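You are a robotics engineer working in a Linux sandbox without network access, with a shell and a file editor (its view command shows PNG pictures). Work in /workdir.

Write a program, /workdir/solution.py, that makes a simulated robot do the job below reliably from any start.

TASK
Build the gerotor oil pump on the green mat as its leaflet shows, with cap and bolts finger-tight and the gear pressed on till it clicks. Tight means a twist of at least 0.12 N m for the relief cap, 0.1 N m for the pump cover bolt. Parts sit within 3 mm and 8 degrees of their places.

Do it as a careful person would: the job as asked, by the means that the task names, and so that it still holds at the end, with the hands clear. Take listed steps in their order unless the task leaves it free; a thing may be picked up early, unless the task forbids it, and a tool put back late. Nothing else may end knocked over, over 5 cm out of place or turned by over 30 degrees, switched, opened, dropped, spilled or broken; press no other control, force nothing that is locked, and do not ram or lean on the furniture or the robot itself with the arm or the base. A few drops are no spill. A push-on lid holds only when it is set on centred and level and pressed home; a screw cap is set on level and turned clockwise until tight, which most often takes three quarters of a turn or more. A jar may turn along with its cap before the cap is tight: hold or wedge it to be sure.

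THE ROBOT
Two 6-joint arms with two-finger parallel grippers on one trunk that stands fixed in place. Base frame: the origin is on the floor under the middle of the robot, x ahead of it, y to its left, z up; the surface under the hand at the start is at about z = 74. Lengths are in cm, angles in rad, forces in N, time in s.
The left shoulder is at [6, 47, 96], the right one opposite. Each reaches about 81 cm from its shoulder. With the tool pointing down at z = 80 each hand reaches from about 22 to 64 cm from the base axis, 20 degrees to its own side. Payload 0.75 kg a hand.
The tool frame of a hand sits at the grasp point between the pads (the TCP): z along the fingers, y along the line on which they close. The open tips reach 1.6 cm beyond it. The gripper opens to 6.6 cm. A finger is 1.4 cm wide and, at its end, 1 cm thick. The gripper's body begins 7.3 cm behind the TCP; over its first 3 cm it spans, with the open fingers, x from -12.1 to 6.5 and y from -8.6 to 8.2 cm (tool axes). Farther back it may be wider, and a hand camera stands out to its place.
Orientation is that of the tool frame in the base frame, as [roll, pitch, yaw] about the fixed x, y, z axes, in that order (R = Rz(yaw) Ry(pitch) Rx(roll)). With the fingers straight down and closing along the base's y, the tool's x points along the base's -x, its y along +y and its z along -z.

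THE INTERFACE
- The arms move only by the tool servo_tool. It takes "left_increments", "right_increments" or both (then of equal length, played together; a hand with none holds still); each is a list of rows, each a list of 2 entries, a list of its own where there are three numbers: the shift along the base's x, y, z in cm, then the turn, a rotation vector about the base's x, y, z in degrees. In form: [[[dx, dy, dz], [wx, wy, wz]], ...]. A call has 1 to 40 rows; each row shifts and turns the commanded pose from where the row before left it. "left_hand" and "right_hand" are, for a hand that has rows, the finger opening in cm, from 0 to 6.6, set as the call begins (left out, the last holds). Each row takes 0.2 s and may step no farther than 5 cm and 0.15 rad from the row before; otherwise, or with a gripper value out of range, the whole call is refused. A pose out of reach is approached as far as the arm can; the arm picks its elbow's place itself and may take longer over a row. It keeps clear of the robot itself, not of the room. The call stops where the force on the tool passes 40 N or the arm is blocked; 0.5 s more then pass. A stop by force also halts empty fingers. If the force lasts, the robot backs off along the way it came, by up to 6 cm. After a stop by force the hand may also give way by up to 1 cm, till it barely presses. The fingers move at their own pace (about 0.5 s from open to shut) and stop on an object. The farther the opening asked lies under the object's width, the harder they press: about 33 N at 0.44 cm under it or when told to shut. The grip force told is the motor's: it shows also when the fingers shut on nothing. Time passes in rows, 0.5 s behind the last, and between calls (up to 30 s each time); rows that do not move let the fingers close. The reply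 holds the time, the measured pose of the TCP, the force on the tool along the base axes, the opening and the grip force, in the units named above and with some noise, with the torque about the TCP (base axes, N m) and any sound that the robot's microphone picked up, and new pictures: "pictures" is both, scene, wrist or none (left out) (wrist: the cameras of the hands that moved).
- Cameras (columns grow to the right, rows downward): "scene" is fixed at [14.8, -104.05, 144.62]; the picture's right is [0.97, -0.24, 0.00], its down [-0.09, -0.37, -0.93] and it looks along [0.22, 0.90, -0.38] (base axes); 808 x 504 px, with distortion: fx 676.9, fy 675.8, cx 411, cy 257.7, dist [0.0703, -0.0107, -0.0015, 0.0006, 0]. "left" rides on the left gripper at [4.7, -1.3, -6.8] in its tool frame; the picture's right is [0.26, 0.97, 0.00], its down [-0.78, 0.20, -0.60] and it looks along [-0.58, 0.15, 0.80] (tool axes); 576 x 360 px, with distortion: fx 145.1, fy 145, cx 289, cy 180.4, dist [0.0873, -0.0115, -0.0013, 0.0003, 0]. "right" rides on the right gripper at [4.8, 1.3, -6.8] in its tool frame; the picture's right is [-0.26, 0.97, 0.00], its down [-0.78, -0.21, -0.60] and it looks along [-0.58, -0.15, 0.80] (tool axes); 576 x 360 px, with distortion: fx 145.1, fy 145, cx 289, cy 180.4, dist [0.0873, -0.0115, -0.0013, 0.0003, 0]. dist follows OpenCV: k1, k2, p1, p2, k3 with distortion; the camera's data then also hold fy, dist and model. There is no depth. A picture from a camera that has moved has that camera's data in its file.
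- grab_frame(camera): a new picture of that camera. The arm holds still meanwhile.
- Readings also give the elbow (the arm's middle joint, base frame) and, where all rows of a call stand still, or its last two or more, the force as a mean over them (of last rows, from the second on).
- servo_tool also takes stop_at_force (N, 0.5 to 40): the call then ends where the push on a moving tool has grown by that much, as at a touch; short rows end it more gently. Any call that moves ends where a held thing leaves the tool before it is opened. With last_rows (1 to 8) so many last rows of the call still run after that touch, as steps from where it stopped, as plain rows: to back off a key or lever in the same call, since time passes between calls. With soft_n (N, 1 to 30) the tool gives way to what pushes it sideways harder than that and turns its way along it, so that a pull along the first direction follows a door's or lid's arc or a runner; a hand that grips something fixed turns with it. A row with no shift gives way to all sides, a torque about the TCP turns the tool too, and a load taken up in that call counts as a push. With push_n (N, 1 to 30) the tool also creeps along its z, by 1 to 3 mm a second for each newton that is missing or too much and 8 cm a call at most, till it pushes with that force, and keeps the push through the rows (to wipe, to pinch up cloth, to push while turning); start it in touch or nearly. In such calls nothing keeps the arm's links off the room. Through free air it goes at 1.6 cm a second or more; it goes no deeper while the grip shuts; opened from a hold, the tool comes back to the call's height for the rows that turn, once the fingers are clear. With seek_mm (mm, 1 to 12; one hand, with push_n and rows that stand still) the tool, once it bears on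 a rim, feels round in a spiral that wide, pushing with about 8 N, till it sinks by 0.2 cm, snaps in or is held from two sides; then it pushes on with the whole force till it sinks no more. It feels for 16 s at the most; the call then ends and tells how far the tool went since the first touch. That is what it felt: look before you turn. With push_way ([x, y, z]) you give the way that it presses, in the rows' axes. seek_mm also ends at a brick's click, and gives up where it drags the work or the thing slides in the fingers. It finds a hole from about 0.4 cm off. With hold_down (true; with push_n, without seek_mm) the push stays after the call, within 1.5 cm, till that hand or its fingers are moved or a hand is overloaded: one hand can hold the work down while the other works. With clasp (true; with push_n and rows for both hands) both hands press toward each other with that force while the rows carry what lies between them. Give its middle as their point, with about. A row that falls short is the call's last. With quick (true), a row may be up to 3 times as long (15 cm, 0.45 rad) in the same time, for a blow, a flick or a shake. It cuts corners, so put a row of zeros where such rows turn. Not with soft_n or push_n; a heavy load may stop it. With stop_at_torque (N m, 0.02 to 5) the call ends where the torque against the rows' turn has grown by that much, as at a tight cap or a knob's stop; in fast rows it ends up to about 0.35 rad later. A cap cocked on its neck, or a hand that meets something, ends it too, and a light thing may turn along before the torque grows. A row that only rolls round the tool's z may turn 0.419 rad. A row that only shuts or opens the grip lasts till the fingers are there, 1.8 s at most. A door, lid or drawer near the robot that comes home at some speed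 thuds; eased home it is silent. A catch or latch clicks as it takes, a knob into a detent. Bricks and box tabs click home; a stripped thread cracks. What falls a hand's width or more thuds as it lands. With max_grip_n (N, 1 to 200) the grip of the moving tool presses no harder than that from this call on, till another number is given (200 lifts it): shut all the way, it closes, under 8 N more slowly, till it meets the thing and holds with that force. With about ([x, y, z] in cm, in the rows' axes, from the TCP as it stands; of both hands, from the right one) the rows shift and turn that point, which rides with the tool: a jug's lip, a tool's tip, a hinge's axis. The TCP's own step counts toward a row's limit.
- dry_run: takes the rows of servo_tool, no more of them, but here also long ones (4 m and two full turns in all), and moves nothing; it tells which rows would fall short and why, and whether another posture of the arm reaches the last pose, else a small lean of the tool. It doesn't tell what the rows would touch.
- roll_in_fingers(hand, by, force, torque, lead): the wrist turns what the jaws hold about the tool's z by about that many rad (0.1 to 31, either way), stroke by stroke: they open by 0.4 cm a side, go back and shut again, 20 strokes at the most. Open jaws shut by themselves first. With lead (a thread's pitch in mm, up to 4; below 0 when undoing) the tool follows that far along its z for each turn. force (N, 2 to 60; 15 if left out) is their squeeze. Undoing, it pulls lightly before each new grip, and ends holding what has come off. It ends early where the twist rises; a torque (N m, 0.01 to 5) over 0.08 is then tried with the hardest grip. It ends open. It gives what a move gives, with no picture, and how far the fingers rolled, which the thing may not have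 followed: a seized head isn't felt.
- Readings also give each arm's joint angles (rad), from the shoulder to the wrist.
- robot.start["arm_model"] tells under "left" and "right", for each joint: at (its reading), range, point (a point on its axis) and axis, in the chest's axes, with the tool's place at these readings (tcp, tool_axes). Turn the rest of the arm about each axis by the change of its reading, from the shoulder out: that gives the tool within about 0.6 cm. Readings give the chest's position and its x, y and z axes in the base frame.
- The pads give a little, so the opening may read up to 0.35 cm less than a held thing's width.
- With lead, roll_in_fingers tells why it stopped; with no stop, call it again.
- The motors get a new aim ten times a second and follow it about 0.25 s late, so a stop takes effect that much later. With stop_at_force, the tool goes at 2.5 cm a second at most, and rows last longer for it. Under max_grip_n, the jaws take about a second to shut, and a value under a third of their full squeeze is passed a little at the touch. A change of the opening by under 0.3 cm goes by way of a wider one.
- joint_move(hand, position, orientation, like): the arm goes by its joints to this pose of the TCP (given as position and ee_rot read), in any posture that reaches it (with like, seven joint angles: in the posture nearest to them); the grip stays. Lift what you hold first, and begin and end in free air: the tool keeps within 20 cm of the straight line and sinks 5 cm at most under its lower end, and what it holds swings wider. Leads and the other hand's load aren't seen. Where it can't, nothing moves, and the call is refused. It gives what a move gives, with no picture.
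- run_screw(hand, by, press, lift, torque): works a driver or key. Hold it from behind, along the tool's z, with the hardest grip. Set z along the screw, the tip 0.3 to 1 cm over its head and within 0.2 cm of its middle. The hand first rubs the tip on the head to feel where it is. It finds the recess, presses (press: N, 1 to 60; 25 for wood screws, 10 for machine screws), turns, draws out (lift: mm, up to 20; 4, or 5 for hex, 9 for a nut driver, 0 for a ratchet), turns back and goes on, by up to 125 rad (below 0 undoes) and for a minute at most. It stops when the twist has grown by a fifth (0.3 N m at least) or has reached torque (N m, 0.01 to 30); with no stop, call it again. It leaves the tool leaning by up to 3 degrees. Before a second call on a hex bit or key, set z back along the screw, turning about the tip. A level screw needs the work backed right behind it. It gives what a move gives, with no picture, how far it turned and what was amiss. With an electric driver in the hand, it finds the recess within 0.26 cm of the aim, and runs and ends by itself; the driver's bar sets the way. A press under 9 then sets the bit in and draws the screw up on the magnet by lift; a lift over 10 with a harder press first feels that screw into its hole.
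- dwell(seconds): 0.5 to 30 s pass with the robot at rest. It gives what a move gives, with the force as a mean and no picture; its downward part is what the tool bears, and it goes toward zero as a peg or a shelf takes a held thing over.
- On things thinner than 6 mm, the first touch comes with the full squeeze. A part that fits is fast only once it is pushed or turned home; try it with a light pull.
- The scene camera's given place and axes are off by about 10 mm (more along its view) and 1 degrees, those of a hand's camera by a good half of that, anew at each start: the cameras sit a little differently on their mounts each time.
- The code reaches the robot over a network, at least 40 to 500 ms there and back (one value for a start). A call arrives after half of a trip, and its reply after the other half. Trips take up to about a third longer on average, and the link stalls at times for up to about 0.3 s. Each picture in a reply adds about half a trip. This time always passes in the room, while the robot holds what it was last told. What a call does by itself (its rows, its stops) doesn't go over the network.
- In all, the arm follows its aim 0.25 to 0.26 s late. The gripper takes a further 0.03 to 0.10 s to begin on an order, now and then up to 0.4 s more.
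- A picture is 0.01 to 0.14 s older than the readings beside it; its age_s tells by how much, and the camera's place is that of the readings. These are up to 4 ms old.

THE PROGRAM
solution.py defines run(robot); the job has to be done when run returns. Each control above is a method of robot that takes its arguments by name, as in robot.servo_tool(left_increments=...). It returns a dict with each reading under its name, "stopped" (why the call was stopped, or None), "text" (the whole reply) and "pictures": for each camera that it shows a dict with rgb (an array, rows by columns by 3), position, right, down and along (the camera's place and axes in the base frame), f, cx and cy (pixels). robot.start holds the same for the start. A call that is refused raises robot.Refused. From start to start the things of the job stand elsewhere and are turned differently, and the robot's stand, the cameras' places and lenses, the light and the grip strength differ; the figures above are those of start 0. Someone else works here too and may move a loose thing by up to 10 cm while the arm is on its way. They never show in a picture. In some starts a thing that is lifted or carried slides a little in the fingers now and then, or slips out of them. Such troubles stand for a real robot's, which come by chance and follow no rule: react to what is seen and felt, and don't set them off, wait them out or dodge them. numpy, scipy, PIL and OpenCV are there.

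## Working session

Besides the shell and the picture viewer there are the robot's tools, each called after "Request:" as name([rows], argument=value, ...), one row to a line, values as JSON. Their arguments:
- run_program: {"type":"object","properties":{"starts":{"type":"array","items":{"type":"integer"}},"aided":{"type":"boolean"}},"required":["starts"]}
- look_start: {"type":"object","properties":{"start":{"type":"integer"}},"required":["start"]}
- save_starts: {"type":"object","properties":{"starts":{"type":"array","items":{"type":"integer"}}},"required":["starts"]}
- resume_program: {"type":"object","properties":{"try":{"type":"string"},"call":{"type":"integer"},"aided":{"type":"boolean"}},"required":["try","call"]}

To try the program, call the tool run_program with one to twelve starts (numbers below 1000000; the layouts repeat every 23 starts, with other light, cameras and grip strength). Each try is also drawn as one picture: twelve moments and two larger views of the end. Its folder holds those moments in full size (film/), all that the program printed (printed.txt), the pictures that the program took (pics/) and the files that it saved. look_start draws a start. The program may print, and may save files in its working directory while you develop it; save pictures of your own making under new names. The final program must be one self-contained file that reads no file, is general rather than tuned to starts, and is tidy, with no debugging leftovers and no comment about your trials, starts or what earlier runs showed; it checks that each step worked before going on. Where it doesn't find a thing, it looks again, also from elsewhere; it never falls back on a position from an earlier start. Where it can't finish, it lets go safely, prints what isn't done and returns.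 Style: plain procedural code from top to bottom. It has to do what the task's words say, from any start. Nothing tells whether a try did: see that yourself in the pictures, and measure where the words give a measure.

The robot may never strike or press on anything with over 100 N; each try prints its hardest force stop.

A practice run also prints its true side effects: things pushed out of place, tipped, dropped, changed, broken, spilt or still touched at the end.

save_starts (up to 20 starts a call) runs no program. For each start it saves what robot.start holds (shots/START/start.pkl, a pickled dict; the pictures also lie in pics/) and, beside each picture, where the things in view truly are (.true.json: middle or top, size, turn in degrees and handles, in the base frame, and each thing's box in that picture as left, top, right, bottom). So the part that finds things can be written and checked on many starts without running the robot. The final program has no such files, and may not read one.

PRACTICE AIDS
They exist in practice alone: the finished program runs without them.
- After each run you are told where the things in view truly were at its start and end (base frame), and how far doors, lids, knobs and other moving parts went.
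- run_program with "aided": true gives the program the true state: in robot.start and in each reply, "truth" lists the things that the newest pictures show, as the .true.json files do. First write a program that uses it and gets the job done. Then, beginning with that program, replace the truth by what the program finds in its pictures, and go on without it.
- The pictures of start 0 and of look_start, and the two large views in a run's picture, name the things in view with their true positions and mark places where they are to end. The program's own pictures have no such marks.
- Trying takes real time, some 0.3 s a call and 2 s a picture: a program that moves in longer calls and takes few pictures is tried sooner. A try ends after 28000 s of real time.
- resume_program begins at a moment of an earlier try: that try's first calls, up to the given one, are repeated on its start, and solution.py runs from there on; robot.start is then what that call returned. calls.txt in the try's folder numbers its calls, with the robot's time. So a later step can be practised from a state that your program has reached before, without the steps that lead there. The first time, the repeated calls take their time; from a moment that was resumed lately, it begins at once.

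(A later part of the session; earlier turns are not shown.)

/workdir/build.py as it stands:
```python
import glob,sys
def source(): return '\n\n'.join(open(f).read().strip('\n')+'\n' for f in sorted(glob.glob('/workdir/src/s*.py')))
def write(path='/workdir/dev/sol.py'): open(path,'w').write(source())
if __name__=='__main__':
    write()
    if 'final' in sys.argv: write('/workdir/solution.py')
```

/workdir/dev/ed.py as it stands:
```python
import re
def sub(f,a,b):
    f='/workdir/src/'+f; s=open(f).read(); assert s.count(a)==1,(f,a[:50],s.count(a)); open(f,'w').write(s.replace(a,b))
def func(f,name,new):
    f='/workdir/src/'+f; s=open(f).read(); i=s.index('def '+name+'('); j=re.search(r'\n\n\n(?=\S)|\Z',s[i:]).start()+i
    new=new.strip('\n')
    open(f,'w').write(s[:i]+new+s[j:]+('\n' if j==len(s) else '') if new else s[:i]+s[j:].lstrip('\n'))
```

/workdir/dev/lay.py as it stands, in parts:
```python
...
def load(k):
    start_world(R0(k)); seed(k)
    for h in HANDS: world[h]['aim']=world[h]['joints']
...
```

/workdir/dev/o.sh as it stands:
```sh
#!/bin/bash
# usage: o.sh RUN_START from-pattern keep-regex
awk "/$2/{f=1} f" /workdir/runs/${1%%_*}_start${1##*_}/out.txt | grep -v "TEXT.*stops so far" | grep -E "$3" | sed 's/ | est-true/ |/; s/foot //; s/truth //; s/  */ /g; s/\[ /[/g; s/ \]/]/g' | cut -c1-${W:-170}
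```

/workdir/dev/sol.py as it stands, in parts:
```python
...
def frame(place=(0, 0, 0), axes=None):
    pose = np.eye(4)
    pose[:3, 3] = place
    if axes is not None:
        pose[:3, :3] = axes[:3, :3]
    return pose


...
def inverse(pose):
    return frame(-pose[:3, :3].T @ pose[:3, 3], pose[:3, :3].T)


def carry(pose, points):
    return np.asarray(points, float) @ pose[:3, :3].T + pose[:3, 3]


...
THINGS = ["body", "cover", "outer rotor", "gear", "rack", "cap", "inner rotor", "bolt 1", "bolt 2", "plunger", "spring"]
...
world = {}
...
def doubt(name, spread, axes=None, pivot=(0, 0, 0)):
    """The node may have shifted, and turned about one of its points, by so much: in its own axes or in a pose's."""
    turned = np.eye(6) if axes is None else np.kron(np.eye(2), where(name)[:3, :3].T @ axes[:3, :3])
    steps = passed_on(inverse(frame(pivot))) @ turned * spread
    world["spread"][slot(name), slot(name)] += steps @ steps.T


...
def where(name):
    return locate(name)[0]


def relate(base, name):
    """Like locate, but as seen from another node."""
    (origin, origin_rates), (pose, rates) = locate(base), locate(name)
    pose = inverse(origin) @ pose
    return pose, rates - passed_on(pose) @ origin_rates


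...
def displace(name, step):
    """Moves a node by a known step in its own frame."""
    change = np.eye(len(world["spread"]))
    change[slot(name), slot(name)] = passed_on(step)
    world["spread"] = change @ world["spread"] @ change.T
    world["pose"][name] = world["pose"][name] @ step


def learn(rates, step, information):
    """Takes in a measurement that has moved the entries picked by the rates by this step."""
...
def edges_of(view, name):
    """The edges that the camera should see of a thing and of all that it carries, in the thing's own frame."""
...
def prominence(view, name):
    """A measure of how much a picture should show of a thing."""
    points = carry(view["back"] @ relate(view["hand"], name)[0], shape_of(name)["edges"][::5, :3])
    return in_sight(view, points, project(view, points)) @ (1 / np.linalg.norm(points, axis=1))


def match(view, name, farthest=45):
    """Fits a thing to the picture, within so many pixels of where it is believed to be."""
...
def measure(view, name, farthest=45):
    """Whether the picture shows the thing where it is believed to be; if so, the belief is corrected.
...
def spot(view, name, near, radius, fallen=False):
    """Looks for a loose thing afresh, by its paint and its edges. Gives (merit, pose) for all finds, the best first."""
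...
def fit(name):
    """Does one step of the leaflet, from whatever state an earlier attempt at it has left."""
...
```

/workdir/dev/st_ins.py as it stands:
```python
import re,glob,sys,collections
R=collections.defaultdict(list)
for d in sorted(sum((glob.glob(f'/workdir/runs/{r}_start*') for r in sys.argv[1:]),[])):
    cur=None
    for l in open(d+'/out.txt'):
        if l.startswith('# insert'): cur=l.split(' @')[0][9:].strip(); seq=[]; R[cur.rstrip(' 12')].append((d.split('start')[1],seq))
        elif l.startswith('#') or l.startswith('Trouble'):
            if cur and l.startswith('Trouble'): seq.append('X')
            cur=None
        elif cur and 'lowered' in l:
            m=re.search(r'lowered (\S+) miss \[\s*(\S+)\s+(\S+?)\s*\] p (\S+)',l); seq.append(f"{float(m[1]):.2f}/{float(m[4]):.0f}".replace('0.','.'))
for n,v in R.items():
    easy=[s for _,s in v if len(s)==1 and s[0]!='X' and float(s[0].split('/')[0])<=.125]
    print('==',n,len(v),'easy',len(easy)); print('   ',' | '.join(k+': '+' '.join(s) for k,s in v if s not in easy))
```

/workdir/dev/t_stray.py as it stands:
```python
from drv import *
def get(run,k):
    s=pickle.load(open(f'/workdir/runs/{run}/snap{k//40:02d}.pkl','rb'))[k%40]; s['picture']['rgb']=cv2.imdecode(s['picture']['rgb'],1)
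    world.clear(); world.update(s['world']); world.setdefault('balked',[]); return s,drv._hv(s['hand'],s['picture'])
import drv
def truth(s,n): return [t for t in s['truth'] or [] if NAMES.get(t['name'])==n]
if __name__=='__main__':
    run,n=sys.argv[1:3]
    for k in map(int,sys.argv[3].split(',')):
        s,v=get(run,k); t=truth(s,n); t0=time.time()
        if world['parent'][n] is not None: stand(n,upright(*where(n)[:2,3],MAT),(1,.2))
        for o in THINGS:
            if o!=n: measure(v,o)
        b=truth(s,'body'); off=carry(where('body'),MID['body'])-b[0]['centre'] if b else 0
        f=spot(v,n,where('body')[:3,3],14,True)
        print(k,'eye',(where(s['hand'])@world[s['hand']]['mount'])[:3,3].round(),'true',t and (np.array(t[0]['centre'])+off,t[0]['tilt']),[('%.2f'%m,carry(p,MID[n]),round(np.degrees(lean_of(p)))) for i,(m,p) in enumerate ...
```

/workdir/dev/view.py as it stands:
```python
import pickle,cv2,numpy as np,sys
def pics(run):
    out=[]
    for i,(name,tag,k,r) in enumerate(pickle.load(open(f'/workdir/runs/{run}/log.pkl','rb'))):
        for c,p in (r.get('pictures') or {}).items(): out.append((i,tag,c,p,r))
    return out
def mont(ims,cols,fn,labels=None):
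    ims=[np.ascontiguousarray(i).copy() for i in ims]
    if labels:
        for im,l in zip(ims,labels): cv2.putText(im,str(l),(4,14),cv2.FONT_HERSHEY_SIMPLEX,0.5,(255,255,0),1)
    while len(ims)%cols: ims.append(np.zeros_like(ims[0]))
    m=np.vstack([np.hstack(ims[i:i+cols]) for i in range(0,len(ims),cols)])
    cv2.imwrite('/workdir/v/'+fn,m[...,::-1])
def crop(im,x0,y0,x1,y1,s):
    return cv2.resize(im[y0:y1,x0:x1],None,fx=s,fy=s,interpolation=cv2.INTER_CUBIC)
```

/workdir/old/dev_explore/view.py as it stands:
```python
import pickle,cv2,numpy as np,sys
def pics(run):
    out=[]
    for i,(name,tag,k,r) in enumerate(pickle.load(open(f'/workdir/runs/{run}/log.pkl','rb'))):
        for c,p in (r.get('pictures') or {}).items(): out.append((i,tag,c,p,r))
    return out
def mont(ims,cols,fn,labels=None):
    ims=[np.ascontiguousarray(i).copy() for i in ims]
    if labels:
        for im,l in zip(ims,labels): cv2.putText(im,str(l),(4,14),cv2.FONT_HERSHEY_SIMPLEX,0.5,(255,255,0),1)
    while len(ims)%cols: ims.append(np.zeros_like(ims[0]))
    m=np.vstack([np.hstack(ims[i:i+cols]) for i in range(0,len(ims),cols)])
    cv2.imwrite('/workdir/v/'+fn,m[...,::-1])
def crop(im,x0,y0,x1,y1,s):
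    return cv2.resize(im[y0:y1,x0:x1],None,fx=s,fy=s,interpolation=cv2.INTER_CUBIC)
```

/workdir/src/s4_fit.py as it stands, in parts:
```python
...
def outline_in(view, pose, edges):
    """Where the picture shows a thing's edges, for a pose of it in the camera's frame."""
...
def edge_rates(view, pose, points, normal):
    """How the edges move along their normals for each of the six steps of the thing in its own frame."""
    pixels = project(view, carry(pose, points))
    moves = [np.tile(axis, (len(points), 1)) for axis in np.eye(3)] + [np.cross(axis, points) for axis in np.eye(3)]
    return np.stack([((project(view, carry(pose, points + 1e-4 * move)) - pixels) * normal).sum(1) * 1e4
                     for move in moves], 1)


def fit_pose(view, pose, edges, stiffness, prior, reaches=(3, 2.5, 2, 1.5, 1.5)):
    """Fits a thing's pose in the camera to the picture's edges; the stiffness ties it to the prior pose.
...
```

```bash
cd /workdir; cat /tmp/m1.txt | tail -3; for s in 557 576 600 625; do echo == $s; grep -E "Trouble|STOP|lost|built|Not done|Traceback|    at " runs/025_start$s/out.txt | cut -c1-170; done; python3 dev/st_ins.py 025 | tail -15; ls runs/025_start557; cat runs/025_start557/printed.txt | tail -5
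```

```text
270 right MOVED body bod:r7[5.0/12.5]> out:l40> !room 0.05 outer rotor at [ 45. -12.  77.] out:r0/-0.0 inn:r7/0.0 plu:r7/0.0 spr:r0/0.0 cap:r0/0.0 cov:r33[0.9/2.0]/0.8 bol1:r0/0.0 bol2:r0/-0.0 gea:r7/0.0 4s
== 557
   STOP 420 stopped in row 37 (right hand): the torque grew by the amount asked; the commanded pose is now the measured on
Trouble: the cover is not where it was @490
    at expect < pick < fetch < fit
   STOP 741 stopped in row 8 (right hand): the torque grew by the amount asked; the commanded pose is now the measured one
   STOP 905 stopped in row 6 (right hand): the torque grew by the amount asked; the commanded pose is now the measured one
The pump is built. @989
== 576
Trouble: the spring did not go in @345
    at insert < fit
Trouble: the cover is not where it was @597
    at expect < pick < shift < fetch < fit
Trouble: the cover is not where it was @647
    at expect < pick < shift < fetch < fit
Trouble: the cover is not where it was @697
    at expect < pick < shift < fetch < fit
   STOP 1010 stopped in row 4 (right hand): the torque grew by the amount asked; the commanded pose is now the measured one
   STOP 1165 stopped in row 3 (right hand): the torque grew by the amount asked; the commanded pose is now the measured one
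The pump is built. @1251
== 600
   STOP 435 stopped in row 37 (left hand): the torque grew by the amount asked; the commanded pose is now the measured one
   STOP 895 stopped in row 4 (left hand): the torque grew by the amount asked; the commanded pose is now the measured one
   STOP 976 stopped in row 6 (left hand): the held thing left the tool; the commanded pose is now the measured one
Trouble: the gear slipped out of the fingers @977
    lost at [43.54  5.78 84.85] body [45.01 16.04] t 1433.7
    at drive < turn_joints < move < travel < insert < fit
The pump is built. @1055
== 625
   STOP 530 stopped in row 28 (right hand): the torque grew by the amount asked; the commanded pose is now the measured on
   STOP 789 stopped in row 3 (right hand): the torque grew by the amount asked; the commanded pose is now the measured one
   STOP 1006 stopped in row 34 (right hand): the torque grew by the amount asked; the commanded pose is now the measured on
The pump is built. @1087
    
== inner rotor 4 easy 4
    
== plunger 4 easy 2
    576: .34/5 .11/2 | 600: .58/6 .61/6 -.15/0
== spring 5 easy 4
    576: .94/5 .87/6 .88/4 .93/5 .80/8 X
== cap 4 easy 1
    557: .28/4 .03/1 | 576: .30/5 .09/-0 | 625: .30/5 -.04/1
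== cover 4 easy 1
    557: .13/4 | 576: .17/4 | 600: .17/5
== bolt 8 easy 6
    557: .69/5 .08/0 | 600: .61/8 -.01/0
== gear 5 easy 4
    600: X
calls.txt
film
film.png
moves.pkl
out.txt
pics
printed.txt
snap00.pkl
snap01.pkl
snap02.pkl
snap03.pkl
snap04.pkl
solution.py
```

```bash
cd /workdir; W=170 dev/o.sh 025_start576 "fit cover" "." | grep -v " pic " | head -70
```

```text
awk: fatal: cannot open file `/workdir/runs/025_startstart576/out.txt' for reading: No such file or directory
```

```bash
cd /workdir; W=170 dev/o.sh 025_start576 "fit spring" "." | head -60
```

```text
awk: fatal: cannot open file `/workdir/runs/025_startstart576/out.txt' for reading: No such file or directory
```

```bash
cd /workdir; cat dev/o.sh; W=170 dev/o.sh 025_576 "fit cover" "." | head -75
```

```text
#!/bin/bash
# usage: o.sh RUN_START from-pattern keep-regex
awk "/$2/{f=1} f" /workdir/runs/${1%%_*}_start${1##*_}/out.txt | grep -v "TEXT.*stops so far" | grep -E "$3" | sed 's/ | est-true/ |/; s/foot //; s/truth //; s/  */ /g; s/\[ /[/g; s/ \]/]/g' | cut -c1-${W:-170}
# fit cover @576
# inspect cover @576
 pic 110 call 583 left 
 spot cover
 pic 111 call 590 right 
 spot cover 0.77[64.4 3.6 74.]t0
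 cover [64.3, 3.7, 75.0] yaw -67.0 tilt 0 [74.0, 76.0] | [-0.08 -0.12 0.] yaw 179.3 lean 0.0 
# pick left cover [0.7 0.4 2.4]t46 @590
 pic 112 call 597 left cover:0.28/311/12
Trouble: the cover is not where it was @597
 at expect < pick < shift < fetch < fit
# back_off @597
# regain cover @601
 pic 113 call 608 right body:0.76/415/1 gear:0.76/198/0 inner rotor:0.71/66/0 outer rotor:0.61/168/0 cap:0.68/58/0 rack:0.51/85/1 cover:0.82/7/1 bolt 1:0.90/6/0
 regained cover None [64.34 3.61 74.]
 cover [64.3, 3.7, 75.0] yaw -67.0 tilt 0 [74.0, 76.0] | [0.04 -0.09 0.] yaw 179.9 lean 0.0 
 body [49.1, -22.5, 76.0] yaw 108.0 tilt 0 [74.0, 78.1] | [-0.04 -0.03 0.07] yaw -0.8 lean 0.1 
# inspect cover @608
 pic 114 call 615 left 
 spot cover
 pic 115 call 622 right 
 spot cover 0.76[64.3 3.8 74.]t0
 pic 116 call 626 right 
 spot cover 0.83[64.4 3.5 74.]t0
 cover [64.3, 3.7, 75.0] yaw -67.0 tilt 0 [74.0, 76.0] | [-0.08 -0.15 0.] yaw 179.3 lean 0.0 
# fit cover @626
# inspect cover @626
 pic 117 call 633 left 
 spot cover
 pic 118 call 640 right 
 spot cover 0.77[64.4 3.5 74.]t0
 cover [64.3, 3.7, 75.0] yaw -67.0 tilt 0 [74.0, 76.0] | [-0.08 -0.13 0.] yaw 179.4 lean 0.0 
# pick left cover [0.7 0.4 2.4]t46 @640
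 pic 119 call 647 left cover:0.28/310/11
Trouble: the cover is not where it was @647
 at expect < pick < shift < fetch < fit
# back_off @647
# regain cover @651
 pic 120 call 658 right body:0.77/410/0 gear:0.76/196/0 inner rotor:0.73/63/0 outer rotor:0.60/167/0 cap:0.67/57/0 rack:0.52/107/0 cover:0.87/8/1 bolt 1:0.73/15/0
 regained cover None [64.32 3.58 74.]
 cover [64.3, 3.7, 75.0] yaw -67.0 tilt 0 [74.0, 76.0] | [0.02 -0.12 0.] yaw 180.0 lean 0.0 
 body [49.1, -22.5, 76.0] yaw 108.0 tilt 0 [74.0, 78.1] | [-0.04 -0.04 0.07] yaw -0.7 lean 0.1 
# inspect cover @658
 pic 121 call 665 left 
 spot cover
 pic 122 call 672 right 
 spot cover 0.77[64.3 3.8 74.]t0
 pic 123 call 676 right 
 spot cover 0.82[64.2 3.7 74.]t0
 cover [64.3, 3.7, 75.0] yaw -67.0 tilt 0 [74.0, 76.0] | [-0.1 -0.15 -0.] yaw 179.6 lean 0.0 
# fit cover @676
# inspect cover @676
 pic 124 call 683 left 
 spot cover
 pic 125 call 690 right 
 spot cover 0.77[64.4 3.5 74.]t0
 cover [64.3, 3.7, 75.0] yaw -67.0 tilt 0 [74.0, 76.0] | [-0.09 -0.14 0.] yaw 179.5 lean 0.0 
# pick left cover [0.7 0.4 2.4]t46 @690
 pic 126 call 697 left cover:0.30/309/11
Trouble: the cover is not where it was @697
 at expect < pick < shift < fetch < fit
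# back_off @697
# regain cover @701
 pic 127 call 708 right body:0.77/405/0 gear:0.78/200/0 inner rotor:0.74/65/0 outer rotor:0.60/170/0 cap:0.67/58/0 rack:0.48/96/1 bolt 1:0.67/12/0 cover:0.86/10/0
 regained cover None [64.29 3.59 74.]
 cover [64.3, 3.7, 75.0] yaw -67.0 tilt 0 [74.0, 76.0] | [-0.01 -0.11 0.] yaw 179.9 lean 0.0 
 body [49.1, -22.5, 76.0] yaw 108.0 tilt 0 [74.0, 78.1] | [-0.05 -0.03 0.07] yaw -0.6 lean 0.1 
# inspect cover @708
 pic 128 call 715 left 
 spot cover
 pic 129 call 722 right 
 spot cover 0.77[64.3 3.6 74.]t0
 pic 130 call 726 right 
 spot cover 0.82[64.2 3.7 74.]t0
 cover [64.3, 3.7, 75.0] yaw -67.0 tilt 0 [74.0, 76.0] | [-0.1 -0.16 -0.] yaw 179.5 lean 0.0 
```

```bash
cd /workdir/dev; export OMP_NUM_THREADS=1 OPENBLAS_NUM_THREADS=1; python3 show.py 025_start576 110,112 w; W=170 ./o.sh 025_576 "regain cover @701" "." | sed -n 14,50p; W=170 ./o.sh 025_576 "survey" " left " | head -12
```

```text
# fit cover @726
# inspect cover @726
 pic 131 call 733 left 
 spot cover
 pic 132 call 740 right 
 spot cover 0.77[64.4 3.5 74.]t0
 cover [64.3, 3.7, 75.0] yaw -67.0 tilt 0 [74.0, 76.0] | [-0.1 -0.15 0.] yaw 179.3 lean 0.0 
# pick left cover [0.7 0.4 2.4]t46 @740
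 pic 133 call 747 left cover:0.57/307/7
 pic 134 call 749 left cover:0.56/307/1
 lowered 0.04 miss [-0.05 0.03] p -0.1
 pic 135 call 754 left cover:0.51/258/0
 pic 136 call 756 left cover:0.38/246/5
 pic 137 call 760 left 
 in hand cover [1.54 -0.01 2.26] axis [-0.74 0.01 -0.67] w 2.53
 cover [63.4, 4.5, 78.6] yaw -62.0 tilt 0 [77.6, 79.6] | [0.07 -0.04 -0.07] yaw 179.1 lean 1.5 
 in hand cover [1.54 -0.01 2.26] axis [-0.74 0.01 -0.67] w 2.53
 cover [63.4, 4.5, 78.6] yaw -62.0 tilt 0 [77.6, 79.6] | [0.07 -0.04 -0.07] yaw 179.1 lean 1.5 
# put left cover [47.1 -6.9 74.]t0 @760
 pic 138 call 765 left 
 in hand cover [1.49 0.01 2.22] axis [-0.73 -0. -0.68] w 2.53
 cover [46.7, -6.8, 76.3] yaw -119.0 tilt 1 [75.2, 77.3] | [0.11 0.07 0.08] yaw 178.9 lean 0.6 
 lowered 0.43 miss [-0.18 0.06] p 4.5
 pic 139 call 778 left cover:0.62/243/1 body:0.65/203/5 bolt 2:0.67/72/4 inner rotor:0.52/53/0 rack:0.72/210/1 outer rotor:0.61/19/0 cap:0.62/33/0
 cover [47.2, -7.1, 75.0] yaw -119.0 tilt 0 [74.0, 76.0] | [0.03 0.08 0.04] yaw -180.0 lean 0.1 
# inspect cover @778
 pic 140 call 781 left body:0.73/135/2 outer rotor:0.72/23/0 rack:0.64/95/1 inner rotor:0.66/44/0
 spot cover 0.77[47.2 -7.2 74.]t0
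 cover [47.2, -7.1, 75.0] yaw -119.0 tilt 0 [74.0, 76.0] | [-0.03 0.05 0.03] yaw -179.8 lean 0.1 
# pick right cover [0. -0.2 2.5]t0 @781
 pic 141 call 788 right cover:0.82/271/1 body:0.69/169/2 rack:0.48/101/5 cap:0.83/77/0 gear:0.47/16/0
 pic 142 call 790 right cover:0.80/255/0 body:0.53/160/0 rack:0.39/82/0 cap:0.74/69/0 inner rotor:0.02/27/0
 lowered -0.06 miss [-0. -0.03] p 0.1
 lowered -0.06 miss [-0.05 0.12] p 0.6
 lowered -0.07 miss [-0.04 -0.02] p 0.0
 pic 143 call 814 right cover:0.74/239/0 body:0.34/183/2 cap:0.53/60/2 rack:0.37/52/0 inner rotor:0.03/63/0 gear:0.01/38/0 body:0.35/182/0
 pic 144 call 816 right cover:0.72/231/4 body:0.38/234/2 gear:0.13/55/0 cap:0.77/69/1 rack:0.36/57/0 inner rotor:0.04/69/0 body:0.38/235/0
 pic 3 call 28 left outer rotor:0.72/29/0 plunger:0.69/30/0 spring:0.79/27/0 cover:0.75/51/0 rack:0.71/420/1 inner rotor:0.69/64/0 bolt 1:0.77/30/0 bolt 2:0.79/33/0 cap:0
 pic 4 call 30 left body:0.80/251/1 outer rotor:0.82/190/1 cover:0.86/31/1 body:0.80/251/1 outer rotor:0.82/190/1 cover:0.86/31/1
 pic 5 call 32 left cover:0.80/188/1 body:0.72/118/0 cover:0.80/188/1 body:0.71/118/0
 pic 110 call 583 left 
# pick left cover [0.7 0.4 2.4]t46 @590
 pic 112 call 597 left cover:0.28/311/12
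 pic 114 call 615 left 
 pic 117 call 633 left 
# pick left cover [0.7 0.4 2.4]t46 @640
 pic 119 call 647 left cover:0.28/310/11
 pic 121 call 665 left 
 pic 124 call 683 left 
```

View /workdir/v/a.png

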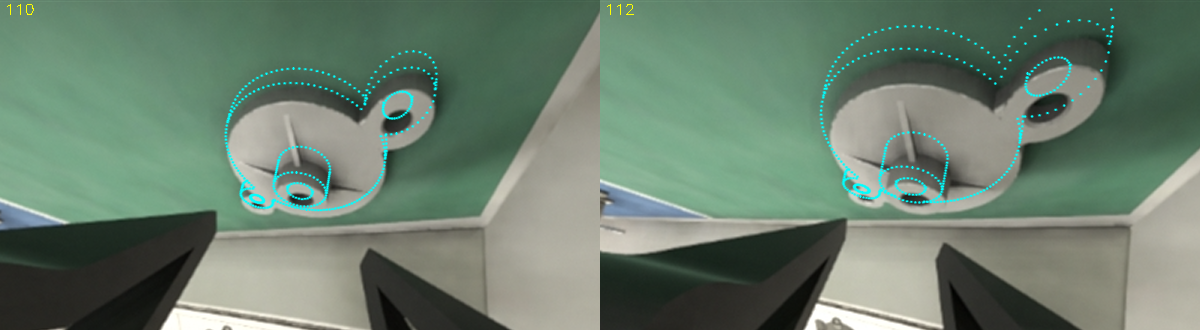

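```bash
cd /workdir; cat src/s5_world.py; sed -n '/^def fit_pose/,/^def /p' src/s4_fit.py
```

```text
# ---------------------------------------------------------------- what the robot believes
# One Kalman filter holds the errors of the joint readings, the play of each arm and the pose of every thing.
# Each node has six entries in it. A thing's parent is the room (None), a hand or the pump body.

HANDS = ("left", "right")
JOINTS = [0, 1, 3, 4, 5, 6]
NODES = [hand + part for hand in HANDS for part in (" joints", " play", "")] + THINGS
PLAY = np.array([0.12, 0.12, 0.1, 0.005, 0.005, 0.005])
BAND = np.array([0.002, 0.02, 0.0075, 0.0025, 0.0042, 0.0025])
world = {}


def slot(name):
    return slice(6 * NODES.index(name), 6 * NODES.index(name) + 6)


def known(name):
    return name in world["pose"]


def make_chain(start, hand):
    """The arm's joints. Those that count the other way round in a mirrored arm get a sign, so both arms read alike."""
    model = start["arm_model"][hand]
    chest = frame(start["chest position"], np.array(start["chest axes"], float).T)
    axes = np.array(model["axis"], float)[JOINTS] @ chest[:3, :3].T
    signs = np.where([1, 0, 0, 1, 0, 1], -np.sign(axes[0, 2]), 1)
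    tool = turn(turn_vector(np.array(model["tool_axes"], float).T))
    return {"at": np.array(model["at"], float)[JOINTS] * signs, "range": np.array(model["range"], float)[JOINTS],
            "signs": signs, "axes": axes * (signs / np.linalg.norm(axes, axis=1))[:, None],
            "points": carry(chest, np.array(model["point"], float)[JOINTS]), "tool": chest @ frame(model["tcp"], tool)}


def forward(chain, joints):
    """The tool's pose, and its shift and turn in base axes for a step of each joint."""
    turns = Rotation.from_rotvec(chain["axes"] * (joints - chain["at"])[:, None]).as_matrix()
    pose, points, axes = np.eye(4), [], []
    for point, axis, matrix in zip(chain["points"], chain["axes"], turns):
        points.append(carry(pose, point))
        axes.append(pose[:3, :3] @ axis)
        pose = pose @ frame(point - matrix @ point, matrix)
    pose = pose @ chain["tool"]
    return pose, np.vstack([np.cross(axes, pose[:3, 3] - points).T, np.transpose(axes)])


def solve_joints(chain, goal, joints):
    """The joint angles near the given ones that reach the goal, or None."""
    scale = np.array([1, 1, 1, 20, 20, 20])
    for _ in range(25):
        pose, rates = forward(chain, joints)
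        miss, rates = gap(pose, goal) * scale, rates * scale[:, None]
        if length(miss) < 0.002:
            return joints
        step = np.linalg.solve(rates.T @ rates + 0.02 * np.eye(6), rates.T @ miss)
        joints = joints + step / max(1, np.abs(step).max() / 0.4)
    return None


def read_pose(reply, hand):
    return frame(reply[hand + "_position"], Rotation.from_euler("xyz", reply[hand + "_ee_rot"]).as_matrix())


def set_node(name, parent, pose, spread):
    """Gives a node a new pose that owes nothing to what was believed before."""
    world["parent"][name], world["pose"][name] = parent, pose
    world["spread"][slot(name), :] = world["spread"][:, slot(name)] = 0
    doubt(name, spread)


def stand(name, pose, spread, lean=0.002):
    """Like set_node, for a thing that rests on the mat: it is free to shift and turn only on the level."""
    set_node(name, None, pose, np.zeros(6))
    doubt(name, [spread[0], spread[0], 0.02 + lean, lean, lean, spread[1]], LEVEL)


def doubt(name, spread, axes=None, pivot=(0, 0, 0)):
    """The node may have shifted, and turned about one of its points, by so much: in its own axes or in a pose's."""
    turned = np.eye(6) if axes is None else np.kron(np.eye(2), where(name)[:3, :3].T @ axes[:3, :3])
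    steps = passed_on(inverse(frame(pivot))) @ turned * spread
    world["spread"][slot(name), slot(name)] += steps @ steps.T


def doubt_arm(hand):
    """Drops all certainty about an arm's errors, and keeps only the best guess at those of its joints."""
    world["spread"][slot(hand + " joints"), :] = world["spread"][:, slot(hand + " joints")] = 0
    doubt(hand + " joints", np.radians([2.5, 1.5, 2.5, 6, 3, 4]))
    set_node(hand + " play", hand + " joints", np.eye(4), PLAY)
    set_node(hand, hand + " play", np.eye(4), [0.15, 0.1, 0.3, 0.005, 0.007, 0.005])


def start_world(robot):
    world.clear()
    world.update(robot=robot, parent={}, pose={}, spread=np.zeros((6 * len(NODES),) * 2), walls=np.zeros((0, 3)),
                 working=None, heard="", astray=set(), failed=[], cleared=[], balked=[])
    for hand in HANDS:
        told = inverse(read_pose(robot.start, hand)) @ make_view(robot.start["pictures"][hand])["told"]
        world[hand] = {"chain": make_chain(robot.start, hand), "mount": told, "error": np.zeros(6), "sag": np.zeros(6),
                       "band": BAND, "aim": None}
        doubt_arm(hand)
    take_readings(robot.start)


def take_readings(reply):
    """Notes where the motors stand. The farther an arm has gone, the less is known of its play."""
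    for hand in HANDS:
        arm = world[hand]
        pose, arm["angles"] = read_pose(reply, hand), reply[hand + "_joint angles"]
        rough = np.array(arm["angles"])[JOINTS] * arm["chain"]["signs"]
        joints = solve_joints(arm["chain"], pose, rough)
        keep = np.exp(-length(gap(arm.get("read", pose), pose) * [1, 1, 1, 10, 10, 10]) / 10)
        arm.update(read=pose, joints=rough if joints is None else joints, opening=reply[hand + "_gripper_width"])
        name = hand + " play"
        world["pose"][name] = nudge(keep * difference(np.eye(4), world["pose"][name]))
        world["spread"][slot(name), :] *= keep
        world["spread"][:, slot(name)] *= keep
        doubt(name, PLAY * np.sqrt(1 - keep ** 2))


def locate(name):
    """A node's pose in the room, and its step in its own axes for each entry of the filter."""
    rates = np.zeros((6, len(world["spread"])))
    if name is None:
        return np.eye(4), rates
    if name.endswith("joints"):
        arm = world[name.split()[0]]
        pose, turned = forward(arm["chain"], arm["joints"] + arm["error"])
        rates[:, slot(name)] = np.kron(np.eye(2), pose[:3, :3].T) @ turned
        return pose, rates
    base, rates = locate(world["parent"][name])
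    rates = passed_on(world["pose"][name]) @ rates
    rates[:, slot(name)] += np.eye(6)
    return base @ world["pose"][name], rates


def where(name):
    return locate(name)[0]


def relate(base, name):
    """Like locate, but as seen from another node."""
    (origin, origin_rates), (pose, rates) = locate(base), locate(name)
    pose = inverse(origin) @ pose
    return pose, rates - passed_on(pose) @ origin_rates


def attach(name, parent):
    """From now on the thing moves with this parent."""
    pose, rates = relate(parent, name)
    change = np.eye(len(world["spread"]))
    change[slot(name)] = rates
    world["spread"] = change @ world["spread"] @ change.T
    world["parent"][name], world["pose"][name] = parent, pose


def displace(name, step):
    """Moves a node by a known step in its own frame."""
    change = np.eye(len(world["spread"]))
    change[slot(name), slot(name)] = passed_on(step)
    world["spread"] = change @ world["spread"] @ change.T
    world["pose"][name] = world["pose"][name] @ step


def learn(rates, step, information):
    """Takes in a measurement that has moved the entries picked by the rates by this step."""
    shared = world["spread"] @ rates.T
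    before = np.linalg.inv(rates @ shared)
    gain = shared @ before
    spread = world["spread"] - gain @ shared.T + gain @ np.linalg.inv(before + information) @ gain.T
    world["spread"] = (spread + spread.T) / 2
    change = gain @ step
    for hand in HANDS:
        world[hand]["error"] = world[hand]["error"] + change[slot(hand + " joints")]
    for name in world["pose"]:
        world["pose"][name] = world["pose"][name] @ nudge(change[slot(name)])


def hand_view(hand, picture):
    view = make_view(picture)
    back = inverse(world[hand]["mount"])
    solids = finger_solids(world[hand]["opening"])
    fingers = [ConvexHull(carry(back, solid)).equations for solid in solids]
    return dict(view, hand=hand, joints=world[hand]["joints"], back=back, fingers=fingers)


def children_of(parent):
    return [name for name in THINGS if known(name) and world["parent"][name] == parent]


def edges_of(view, name):
    """The edges that the camera should see of a thing and of all that it carries, in the thing's own frame."""
    group, back = [name] + children_of(name), inverse(where(name))
    eye = (back @ where(view["hand"]) @ inverse(view["back"]))[:3, 3]
    others = [(shape_of(other), back @ where(other)) for other in THINGS if other not in group and known(other)]
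    screens = [(shape, place) for shape, place in others if length(np.cross(place[:3, 3], eye)) / length(eye)
               < np.abs(shape["bounds"]).max() + np.abs(shape_of(name)["bounds"]).max()]
    return visible_edges([(shape_of(member), back @ where(member)) for member in group], screens, eye)


def prominence(view, name):
    """A measure of how much a picture should show of a thing."""
    points = carry(view["back"] @ relate(view["hand"], name)[0], shape_of(name)["edges"][::5, :3])
    return in_sight(view, points, project(view, points)) @ (1 / np.linalg.norm(points, axis=1))


def match(view, name, farthest=45):
    """Fits a thing to the picture, within so many pixels of where it is believed to be."""
    pose, rates = relate(view["hand"], name)
    pose = view["back"] @ pose
    edges = edges_of(view, name) if prominence(view, name) else np.zeros((0, 8))
    fit = search_pose(view, pose, edges, rates @ world["spread"] @ rates.T, farthest)
    return dict(fit, rates=rates, step=difference(pose, fit["pose"]))


def measure(view, name, farthest=45):
    """Whether the picture shows the thing where it is believed to be; if so, the belief is corrected.
    The wider the search and the less there is to see, the better the fit has to be."""
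    fit = match(view, name, farthest)
    good = fit["score"] > 0.42 + np.clip(0.7 * (fit["reach"] - 3) / (fit["count"] + 1), 0, 0.3) and fit["strain"] < 30
    if good:
        learn(fit["rates"], fit["step"], fit["information"])
    return good
def fit_pose(view, pose, edges, stiffness, prior, reaches=(3, 2.5, 2, 1.5, 1.5)):
    """Fits a thing's pose in the camera to the picture's edges; the stiffness ties it to the prior pose.
    Neighbouring edge points err alike, so a long outline counts for less than its number of points."""
    fit = {"pose": pose, "score": 0.0, "count": 0.0, "strain": 0.0}
    for reach in reaches:
        seen = outline_in(view, pose, edges)
        count = float(seen["weight"].sum())
        if count < 3:
            return dict(fit, score=0.0)
        offset, clear = edge_offsets(view, seen["pixels"], seen["normal"], reach)
        rates = edge_rates(view, pose, seen["points"], seen["normal"])
        away, step = difference(prior, pose), np.zeros(6)
        worth = seen["weight"] * clear * 12 / np.sqrt(count + 9)
        for softness in (reach, reach / 2, reach / 4, reach / 4):
            weight = worth / (1 + ((offset - rates @ step) / softness) ** 2)
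            information = rates.T @ (rates * weight[:, None])
            step = np.linalg.solve(information + stiffness, rates.T @ (weight * offset) - stiffness @ away)
        pose = pose @ nudge(step)
        match = clear * np.exp(-0.5 * ((offset - rates @ step) / 0.6) ** 2)
        fit = {"pose": pose, "score": float(np.average(match, weights=seen["weight"])), "count": count,
               "information": information, "strain": float((away + step) @ stiffness @ (away + step))}
    return fit


def edge_map(image, blur):
```

```bash
cd /workdir/dev; export OMP_NUM_THREADS=1 OPENBLAS_NUM_THREADS=1; cat > t_loose.py <<'EOF'
from t_stray import *
for k in (110,112,114,119):
    for jd,pl in ((0,0),(0.3,0),(0.6,0),(0,2),(0,3),(0.4,2),(0.8,3)):
        s,v=get('025_start576',k); h=s['hand']; a=carry(where(h),TIP)
        doubt(h+' joints',np.radians([.7,1,1,1,1,.7])*jd); doubt(h+' play',pl*PLAY)
        f=match(v,'cover'); ok=measure(v,'cover')
        print(k,jd,pl,'%.2f reach %.0f n %.0f strain %.1f'%(f['score'],f['reach'],f['count'],f['strain']),ok,(carry(where(h),TIP)-a).round(2),np.degrees(world[h]['error']).round(1))
EOF
python3 t_loose.py; grep -n "errors\|joint err" ../runs/025_start576/out.txt | head -3; sed -n '/^def search_pose/,$p' ../src/s4_fit.py
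```

```text
110 0 0 0.63 reach 13 n 317 strain 5.9 True [-0.28 -0.   -0.42] [ 0.4 -0.4  0.4 -0.2 -1.3 -1.3]
110 0.3 0 0.63 reach 24 n 316 strain 2.2 True [-0.27 -0.01 -0.42] [ 0.4 -0.6  0.9 -0.1 -1.7 -1.4]
110 0.6 0 0.63 reach 43 n 316 strain 1.5 True [-0.27 -0.02 -0.43] [ 0.4 -0.6  1.  -0.1 -1.9 -1.4]
110 0 2 0.63 reach 19 n 315 strain 2.8 True [-0.28 -0.01 -0.43] [ 0.3 -0.7  0.6 -0.2 -1.4 -1.5]
110 0 3 0.63 reach 24 n 315 strain 1.7 True [-0.28 -0.02 -0.43] [ 0.3 -0.8  0.6 -0.2 -1.4 -1.5]
110 0.4 2 0.63 reach 33 n 315 strain 1.2 True [-0.28 -0.02 -0.43] [ 0.4 -0.7  0.9 -0.1 -1.6 -1.5]
110 0.8 3 0.63 reach 45 n 315 strain 0.6 True [-0.28 -0.02 -0.43] [ 0.4 -0.7  0.9 -0.2 -1.6 -1.5]
112 0 0 0.28 reach 25 n 311 strain 12.2 False [0. 0. 0.] [ 0.3 -0.9  0.7 -0.2 -1.4 -1.5]
112 0.3 0 0.28 reach 38 n 310 strain 6.4 False [0. 0. 0.] [ 0.3 -0.9  0.7 -0.2 -1.4 -1.5]
112 0.6 0 0.29 reach 45 n 315 strain 6.2 False [0. 0. 0.] [ 0.3 -0.9  0.7 -0.2 -1.4 -1.5]
112 0 2 0.30 reach 31 n 315 strain 8.9 False [0. 0. 0.] [ 0.3 -0.9  0.7 -0.2 -1.4 -1.5]
112 0 3 0.32 reach 37 n 317 strain 7.6 False [0. 0. 0.] [ 0.3 -0.9  0.7 -0.2 -1.4 -1.5]
112 0.4 2 0.31 reach 45 n 317 strain 6.5 False [0. 0. 0.] [ 0.3 -0.9  0.7 -0.2 -1.4 -1.5]
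112 0.8 3 0.32 reach 45 n 316 strain 5.2 False [0. 0. 0.] [ 0.3 -0.9  0.7 -0.2 -1.4 -1.5]
114 0 0 0.62 reach 45 n 313 strain 3.4 True [-0.12  0.18 -0.39] [ 0.2 -0.4  0.3 -0.1 -1.2 -1.5]
114 0.3 0 0.55 reach 45 n 316 strain 0.8 True [-0.14  0.07 -0.38] [ 0.3 -0.6  0.7 -0.1 -1.3 -1.4]
114 0.6 0 0.52 reach 45 n 316 strain 0.3 True [-0.17  0.02 -0.39] [ 0.3 -0.7  0.8 -0.  -1.3 -1.4]
114 0 2 0.62 reach 45 n 314 strain 2.0 True [-0.11  0.11 -0.41] [ 0.3 -0.7  0.5 -0.1 -1.3 -1.5]
114 0 3 0.50 reach 45 n 315 strain 1.3 False [0. 0. 0.] [ 0.3 -0.9  0.7 -0.2 -1.4 -1.5]
114 0.4 2 0.50 reach 45 n 317 strain 0.5 False [0. 0. 0.] [ 0.3 -0.9  0.7 -0.2 -1.4 -1.5]
114 0.8 3 0.49 reach 45 n 317 strain 0.2 False [0. 0. 0.] [ 0.3 -0.9  0.7 -0.2 -1.4 -1.5]
119 0 0 0.28 reach 25 n 310 strain 10.8 False [0. 0. 0.] [ 0.3 -0.9  0.7 -0.2 -1.4 -1.5]
119 0.3 0 0.28 reach 38 n 309 strain 4.9 False [0. 0. 0.] [ 0.3 -0.9  0.7 -0.2 -1.4 -1.5]
119 0.6 0 0.29 reach 45 n 309 strain 4.7 False [0. 0. 0.] [ 0.3 -0.9  0.7 -0.2 -1.4 -1.5]
119 0 2 0.29 reach 31 n 310 strain 7.7 False [0. 0. 0.] [ 0.3 -0.9  0.7 -0.2 -1.4 -1.5]
119 0 3 0.30 reach 37 n 311 strain 6.1 False [0. 0. 0.] [ 0.3 -0.9  0.7 -0.2 -1.4 -1.5]
119 0.4 2 0.31 reach 45 n 308 strain 4.9 False [0. 0. 0.] [ 0.3 -0.9  0.7 -0.2 -1.4 -1.5]
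119 0.8 3 0.32 reach 45 n 312 strain 3.8 False [0. 0. 0.] [ 0.3 -0.9  0.7 -0.2 -1.4 -1.5]
def search_pose(view, prior, edges, spread, farthest):
    """The best fit of a thing that is expected at a pose in the camera, give or take a covariance."""
    stiffness = np.linalg.inv(spread)
    seen = outline_in(view, prior, edges)
    if seen["weight"].sum() < 3:
        return {"pose": prior, "score": 0.0, "count": 0.0, "strain": 0.0, "reach": 0}
    axes = np.repeat(np.eye(2), len(seen["points"]), axis=0)
    rates = edge_rates(view, prior, np.vstack([seen["points"]] * 2), axes)
    weighted = rates * np.tile(seen["weight"], 2)[:, None] / seen["weight"].sum()
    reach = int(np.clip(3 * np.sqrt(((rates @ spread) * weighted).sum() / 2), 2, farthest))
    fits = []
    for shift in best_shifts(view, seen, reach, 1 + (reach > 3) + 2 * (reach > 12)):
        step = np.linalg.solve(weighted.T @ rates + stiffness / 5, weighted.T @ (axes @ shift))
        fits.append(fit_pose(view, prior @ nudge(step), edges, stiffness, prior))
    return dict(max(fits, key=lambda fit: fit["score"] - 0.004 * fit["strain"]), reach=reach)


def find_mount(pictures, told, opening):
    """The camera's true pose on its gripper, from the fingers' outline in pictures with different backgrounds."""
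    view = make_view(dict(pictures[0], rgb=np.max([picture["rgb"] for picture in pictures], axis=0)))
    outline, outward = finger_outline(opening)
    light = cv2.GaussianBlur(np.clip(view["tone"].max(2), 45, 95), (0, 0), 1.5)
    steps = np.stack(np.meshgrid(*(np.arange(-span, span + 0.01, 0.15) for span in (1.5, 1.5, 2.4))), -1).reshape(-1, 1, 3)
    outside, inside = (sample(light, project(view, carry(inverse(told), outline[::2, :3] + side * outward[::2] - steps)),
                              cv2.INTER_LINEAR).mean(1) for side in (0.15, -0.15))
    start = frame(steps[np.argmax(outside - inside), 0]) @ told
    stiffness = passed_on(start).T @ np.diag(1 / np.square([0.5, 0.5, 0.5, 0.007, 0.007, 0.007])) @ passed_on(start)
    fit = fit_pose(view, inverse(start), outline, stiffness, inverse(start), reaches=(4, 3, 3, 2, 1.5, 1.5))
    return inverse(fit["pose"]), fit["score"]
```

```bash
cd /workdir/dev; export OMP_NUM_THREADS=1 OPENBLAS_NUM_THREADS=1; sed -n '/^def best_shifts/,/^def search/p' ../src/s4_fit.py; cat > t_loose.py <<'EOF'
from t_stray import *
for k in (110,112,114,119):
    for dz in (0,-.2,-.4,-.6,.3):
        s,v=get('025_start576',k); h=s['hand']; a=carry(where(h),TIP)
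        P=where(h+' play'); displace(h+' play',inverse(P)@frame(UP*dz)@P)
        f=match(v,'cover')
        pose,rates=relate(h,'cover'); pose=v['back']@pose; spread=rates@world['spread']@rates.T
        seen=outline_in(v,pose,edges_of(v,'cover'))
        axes = np.repeat(np.eye(2), len(seen["points"]), axis=0)
        R = edge_rates(v, pose, np.vstack([seen["points"]] * 2), axes); W=R*np.tile(seen['weight'],2)[:,None]/seen['weight'].sum()
        S=axes.T@W; M=W.T@R-S.T@S
        sc=np.linalg.inv(np.linalg.inv(spread)+S.T@S)
        lam,vec=np.linalg.eig(sc@M); 
        sp=spot(v,'cover',where('cover')[:3,3],12,True)
        print(k,dz,'%.2f reach %.0f n %.0f strain %.1f'%(f['score'],f['reach'],f['count'],f['strain']),np.sqrt(np.sort(lam.real)[::-1][:3]).round(1),[round(m,2) for m,_ in sp[:1]])
EOF
python3 t_loose.py
```

```text
def best_shifts(view, seen, reach, count):
    """The shifts in pixels, within the reach, that lay an outline best on the picture's edges."""
    if "edges" not in view:
        view["edges"] = edge_map(view["tone"], 0.9)
    padded = np.pad(view["edges"], ((reach, reach), (reach, reach), (0, 0)))
    total = np.zeros((2 * reach + 1, 2 * reach + 1), np.float32)
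    ways = (doubled(seen["normal"]) * seen["weight"][:, None]).astype(np.float32)
    for (column, row), way in zip(np.rint(seen["pixels"]).astype(int), ways):
        total += padded[row:row + 2 * reach + 1, column:column + 2 * reach + 1] @ way
    rows, columns = np.nonzero(total == cv2.dilate(total, np.ones((5, 5), np.uint8)))
    return [np.array([columns[i], rows[i]]) - reach for i in np.argsort(-total[rows, columns])[:count]]


def search_pose(view, prior, edges, spread, farthest):
110 0 0.63 reach 13 n 317 strain 5.9 [0.9 0.5 0.2] []
110 -0.2 0.63 reach 13 n 317 strain 3.0 [0.9 0.5 0.2] [0.74]
110 -0.4 0.63 reach 13 n 316 strain 2.1 [0.9 0.5 0.2] [0.66]
110 -0.6 0.63 reach 13 n 316 strain 3.2 [0.9 0.5 0.2] [0.76]
110 0.3 0.62 reach 13 n 317 strain 13.7 [0.9 0.5 0.2] [0.62]
112 0 0.28 reach 25 n 311 strain 12.2 [1.9 1.7 0.3] []
112 -0.2 0.42 reach 25 n 312 strain 3.4 [1.9 1.8 0.3] []
112 -0.4 0.43 reach 25 n 315 strain 1.9 [1.9 1.8 0.3] [0.72]
112 -0.6 0.47 reach 25 n 314 strain 3.0 [1.8 1.8 0.3] [0.67]
112 0.3 0.28 reach 25 n 307 strain 23.8 [1.9 1.7 0.3] []
114 0 0.62 reach 45 n 313 strain 3.4 [10.5  1.5  0.2] []
114 -0.2 0.62 reach 45 n 314 strain 1.1 [10.4  1.6  0.2] [0.74]
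114 -0.4 0.62 reach 45 n 313 strain 0.2 [10.3  1.6  0.2] [0.75]
114 -0.6 0.62 reach 45 n 313 strain 1.0 [10.3  1.6  0.3] [0.75]
114 0.3 0.61 reach 45 n 312 strain 9.9 [10.6  1.5  0.2] []
119 0 0.28 reach 25 n 310 strain 10.8 [1.9 1.7 0.3] []
119 -0.2 0.38 reach 25 n 309 strain 3.5 [1.9 1.7 0.3] []
119 -0.4 0.43 reach 25 n 314 strain 1.8 [1.9 1.8 0.3] [0.64]
119 -0.6 0.58 reach 25 n 314 strain 4.0 [1.9 1.8 0.3] [0.63]
119 0.3 0.27 reach 24 n 311 strain 20.7 [1.9 1.6 0.3] []
```

```bash
cd /workdir/dev; export OMP_NUM_THREADS=1 OPENBLAS_NUM_THREADS=1; sed -n '/^def edge_offsets/,/^def edge_rates/p' ../src/s4_fit.py; cat > t_loose.py <<'EOF'
from t_stray import *
for k in (110,112,114,119,126,133):
    for dz in (0,-.4,.3):
        s,v=get('025_start576',k); h=s['hand']; a=carry(where(h),TIP)
        P=where(h+' play'); displace(h+' play',inverse(P)@frame(UP*dz)@P)
        f=match(v,'cover')
        pose,rates=relate(h,'cover'); pose=v['back']@pose; spread=rates@world['spread']@rates.T; E=edges_of(v,'cover'); K=np.linalg.inv(spread)
        out=[]
        for reaches in ((3, 2.5, 2, 1.5, 1.5),(6,5,4,3,2,1.5,1.5),(9,7,5,4,3,2,1.5,1.5)):
            g=f; o=[]
            for i in range(3):
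                g=fit_pose(v,g['pose'],E,K,pose,reaches); o.append('%.2f/%.0f'%(g['score'],g['strain']))
            out.append(' '.join(o))
        print(k,dz,'%.2f/%.0f'%(f['score'],f['strain']),' | '.join(out))
EOF
python3 t_loose.py
```

```text
def edge_offsets(view, pixels, normal, reach):
    """How far along each normal the most likely edge lies, and how clear it is (0 to 1)."""
    offsets = np.arange(-reach - 1, reach + 1.01, 0.5)
    colour = sample(view["tone"], pixels[:, None] + normal[:, None] * offsets[None, :, None])
    slope = np.linalg.norm(colour[:, 2:] - colour[:, :-2], axis=2)
    offsets = offsets[2:-2]
    left, middle, right = slope[:, :-2], slope[:, 1:-1], slope[:, 2:]
    floor = 6 + 0.05 * colour.mean((1, 2))[:, None]
    clear = middle ** 2 / (middle ** 2 + floor ** 2) * (middle >= left) * (middle > right)
    best = (clear * middle ** 0.4 * np.exp(-0.7 * (offsets / reach) ** 2)).argmax(1)
    pick = np.arange(len(pixels)), best
    bend = np.minimum(left[pick] - 2 * middle[pick] + right[pick], -1e-6)
    return offsets[best] + 0.5 * np.clip(0.5 * (left[pick] - right[pick]) / bend, -0.5, 0.5), clear[pick]


def edge_rates(view, pose, points, normal):
110 0 0.63/6 0.63/6 0.63/6 0.63/6 | 0.62/6 0.63/6 0.63/6 | 0.63/6 0.63/6 0.63/6
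110 -0.4 0.63/2 0.63/2 0.63/2 0.63/2 | 0.63/2 0.63/2 0.63/2 | 0.63/2 0.63/2 0.63/2
110 0.3 0.62/14 0.62/14 0.61/14 0.62/14 | 0.62/14 0.62/14 0.62/14 | 0.61/14 0.61/14 0.62/14
112 0 0.28/12 0.57/7 0.57/7 0.57/7 | 0.57/7 0.57/7 0.57/7 | 0.57/7 0.57/7 0.57/7
112 -0.4 0.43/2 0.58/3 0.57/3 0.58/3 | 0.57/3 0.57/3 0.58/3 | 0.57/3 0.58/3 0.57/3
112 0.3 0.28/24 0.57/14 0.58/14 0.58/14 | 0.58/14 0.58/14 0.58/14 | 0.58/14 0.58/14 0.58/14
114 0 0.62/3 0.62/3 0.62/3 0.62/3 | 0.62/3 0.62/3 0.62/3 | 0.62/3 0.62/3 0.62/3
114 -0.4 0.62/0 0.62/0 0.62/0 0.62/0 | 0.62/0 0.62/0 0.62/0 | 0.62/0 0.62/0 0.62/0
114 0.3 0.61/10 0.62/10 0.61/10 0.62/10 | 0.61/10 0.61/10 0.62/10 | 0.62/10 0.61/10 0.61/10
119 0 0.28/11 0.28/11 0.29/11 0.28/11 | 0.33/18 0.40/24 0.40/24 | 0.39/24 0.39/24 0.39/24
119 -0.4 0.43/2 0.58/3 0.58/3 0.58/3 | 0.58/3 0.58/3 0.58/3 | 0.58/3 0.58/3 0.58/3
119 0.3 0.27/21 0.28/20 0.28/20 0.28/19 | 0.27/19 0.38/29 0.38/29 | 0.39/29 0.38/29 0.39/29
126 0 0.30/11 0.58/7 0.58/7 0.58/7 | 0.58/7 0.58/7 0.58/7 | 0.58/7 0.58/7 0.58/7
126 -0.4 0.58/4 0.58/3 0.58/3 0.58/3 | 0.59/3 0.58/3 0.59/3 | 0.59/4 0.59/3 0.58/3
126 0.3 0.29/19 0.58/14 0.58/14 0.58/14 | 0.58/14 0.58/14 0.58/14 | 0.58/14 0.58/14 0.58/14
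133 0 0.57/7 0.59/6 0.59/6 0.59/6 | 0.59/6 0.59/6 0.59/6 | 0.59/6 0.59/6 0.59/6
133 -0.4 0.59/3 0.60/3 0.60/3 0.59/3 | 0.60/3 0.60/3 0.60/3 | 0.60/3 0.60/3 0.60/3
133 0.3 0.57/14 0.59/13 0.59/13 0.59/13 | 0.59/13 0.59/13 0.59/13 | 0.59/13 0.59/13 0.59/13
```

```bash
cd /workdir/dev; export OMP_NUM_THREADS=1 OPENBLAS_NUM_THREADS=1; python3 - <<'EOF'
from ed import *
sub('s4_fit.py','''    return dict(max(fits, key=lambda fit: fit["score"] - 0.004 * fit["strain"]), reach=reach)''','''    best = max(fits, key=lambda fit: fit["score"] - 0.004 * fit["strain"])
    if 0.2 < best["score"] < 0.55 and best["count"] > 100:
        best = fit_pose(view, best["pose"], edges, stiffness, prior)
    return dict(best, reach=reach)''')
EOF
python3 ../build.py; cat > t_refit.py <<'EOF'
from t_stray import *
import glob,inspect as I
new=sol.search_pose
src=I.getsource(new).replace('0.2 < best["score"] < 0.55','False'); ns=dict(vars(sol)); exec(src,ns); old=ns['search_pose']
def good(f): return f["score"] > 0.42 + np.clip(0.7 * (f["reach"] - 3) / (f["count"] + 1), 0, 0.3) and f["strain"] < 30
tot=0
for run in sys.argv[1:]:
    n=sum(len(pickle.load(open(f,'rb'))) for f in glob.glob(f'/workdir/runs/{run}/snap*.pkl'))
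    for k in range(8,n):
        s,v=get(run,k)
        for name in sorted(filter(known, THINGS), key=lambda name: -prominence(v, name)):
            if not prominence(v,name): continue
            sol.search_pose=old; a=match(v,name); sol.search_pose=new
            if 0.2<a['score']<.55 and a['count']>100:
                b=match(v,name); tot+=1
                if good(a)!=good(b): print(run,k,name,world['parent'][name],'%.2f/%.0f -> %.2f/%.0f n %.0f reach %.0f'%(a['score'],a['strain'],b['score'],b['strain'],b['count'],b['reach']),'step',b['step'][:3].round(2),'more',(b['step']-a['step'])[:3].round(2))
            if good(a): learn(a['rates'],a['step'],a['information'])
print(tot)
EOF
python3 t_refit.py 025_start576 025_start557 024_start324 024_start477 | tail -40; python3 t_stray.py 025_start576 cover 110,114,117
```

```text
025_start576 105 body None 0.27/16 -> 0.58/29 n 556 reach 9 step [-0.01  0.68  0.03] more [ 0.03  0.21 -0.11]
025_start576 112 cover None 0.28/12 -> 0.57/7 n 310 reach 25 step [-0.1  -0.49  0.45] more [-0.11 -0.1  -0.23]
025_start576 126 cover None 0.30/11 -> 0.58/7 n 308 reach 24 step [-0.06 -0.48  0.44] more [-0.09 -0.07 -0.2 ]
025_start557 118 body None 0.42/7 -> 0.47/19 n 418 reach 10 step [-0.17  0.02  0.03] more [-0.09  0.01 -0.  ]
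568
110 eye [56.  9. 83.] true (array([64.27,  3.66, 75.07]), 0) [] 0.1s
114 eye [56.  9. 83.] true (array([64.26,  3.67, 75.07]), 0) [] 0.1s
117 eye [56.  8. 83.] true (array([64.26,  3.67, 75.07]), 0) [] 0.1s
```

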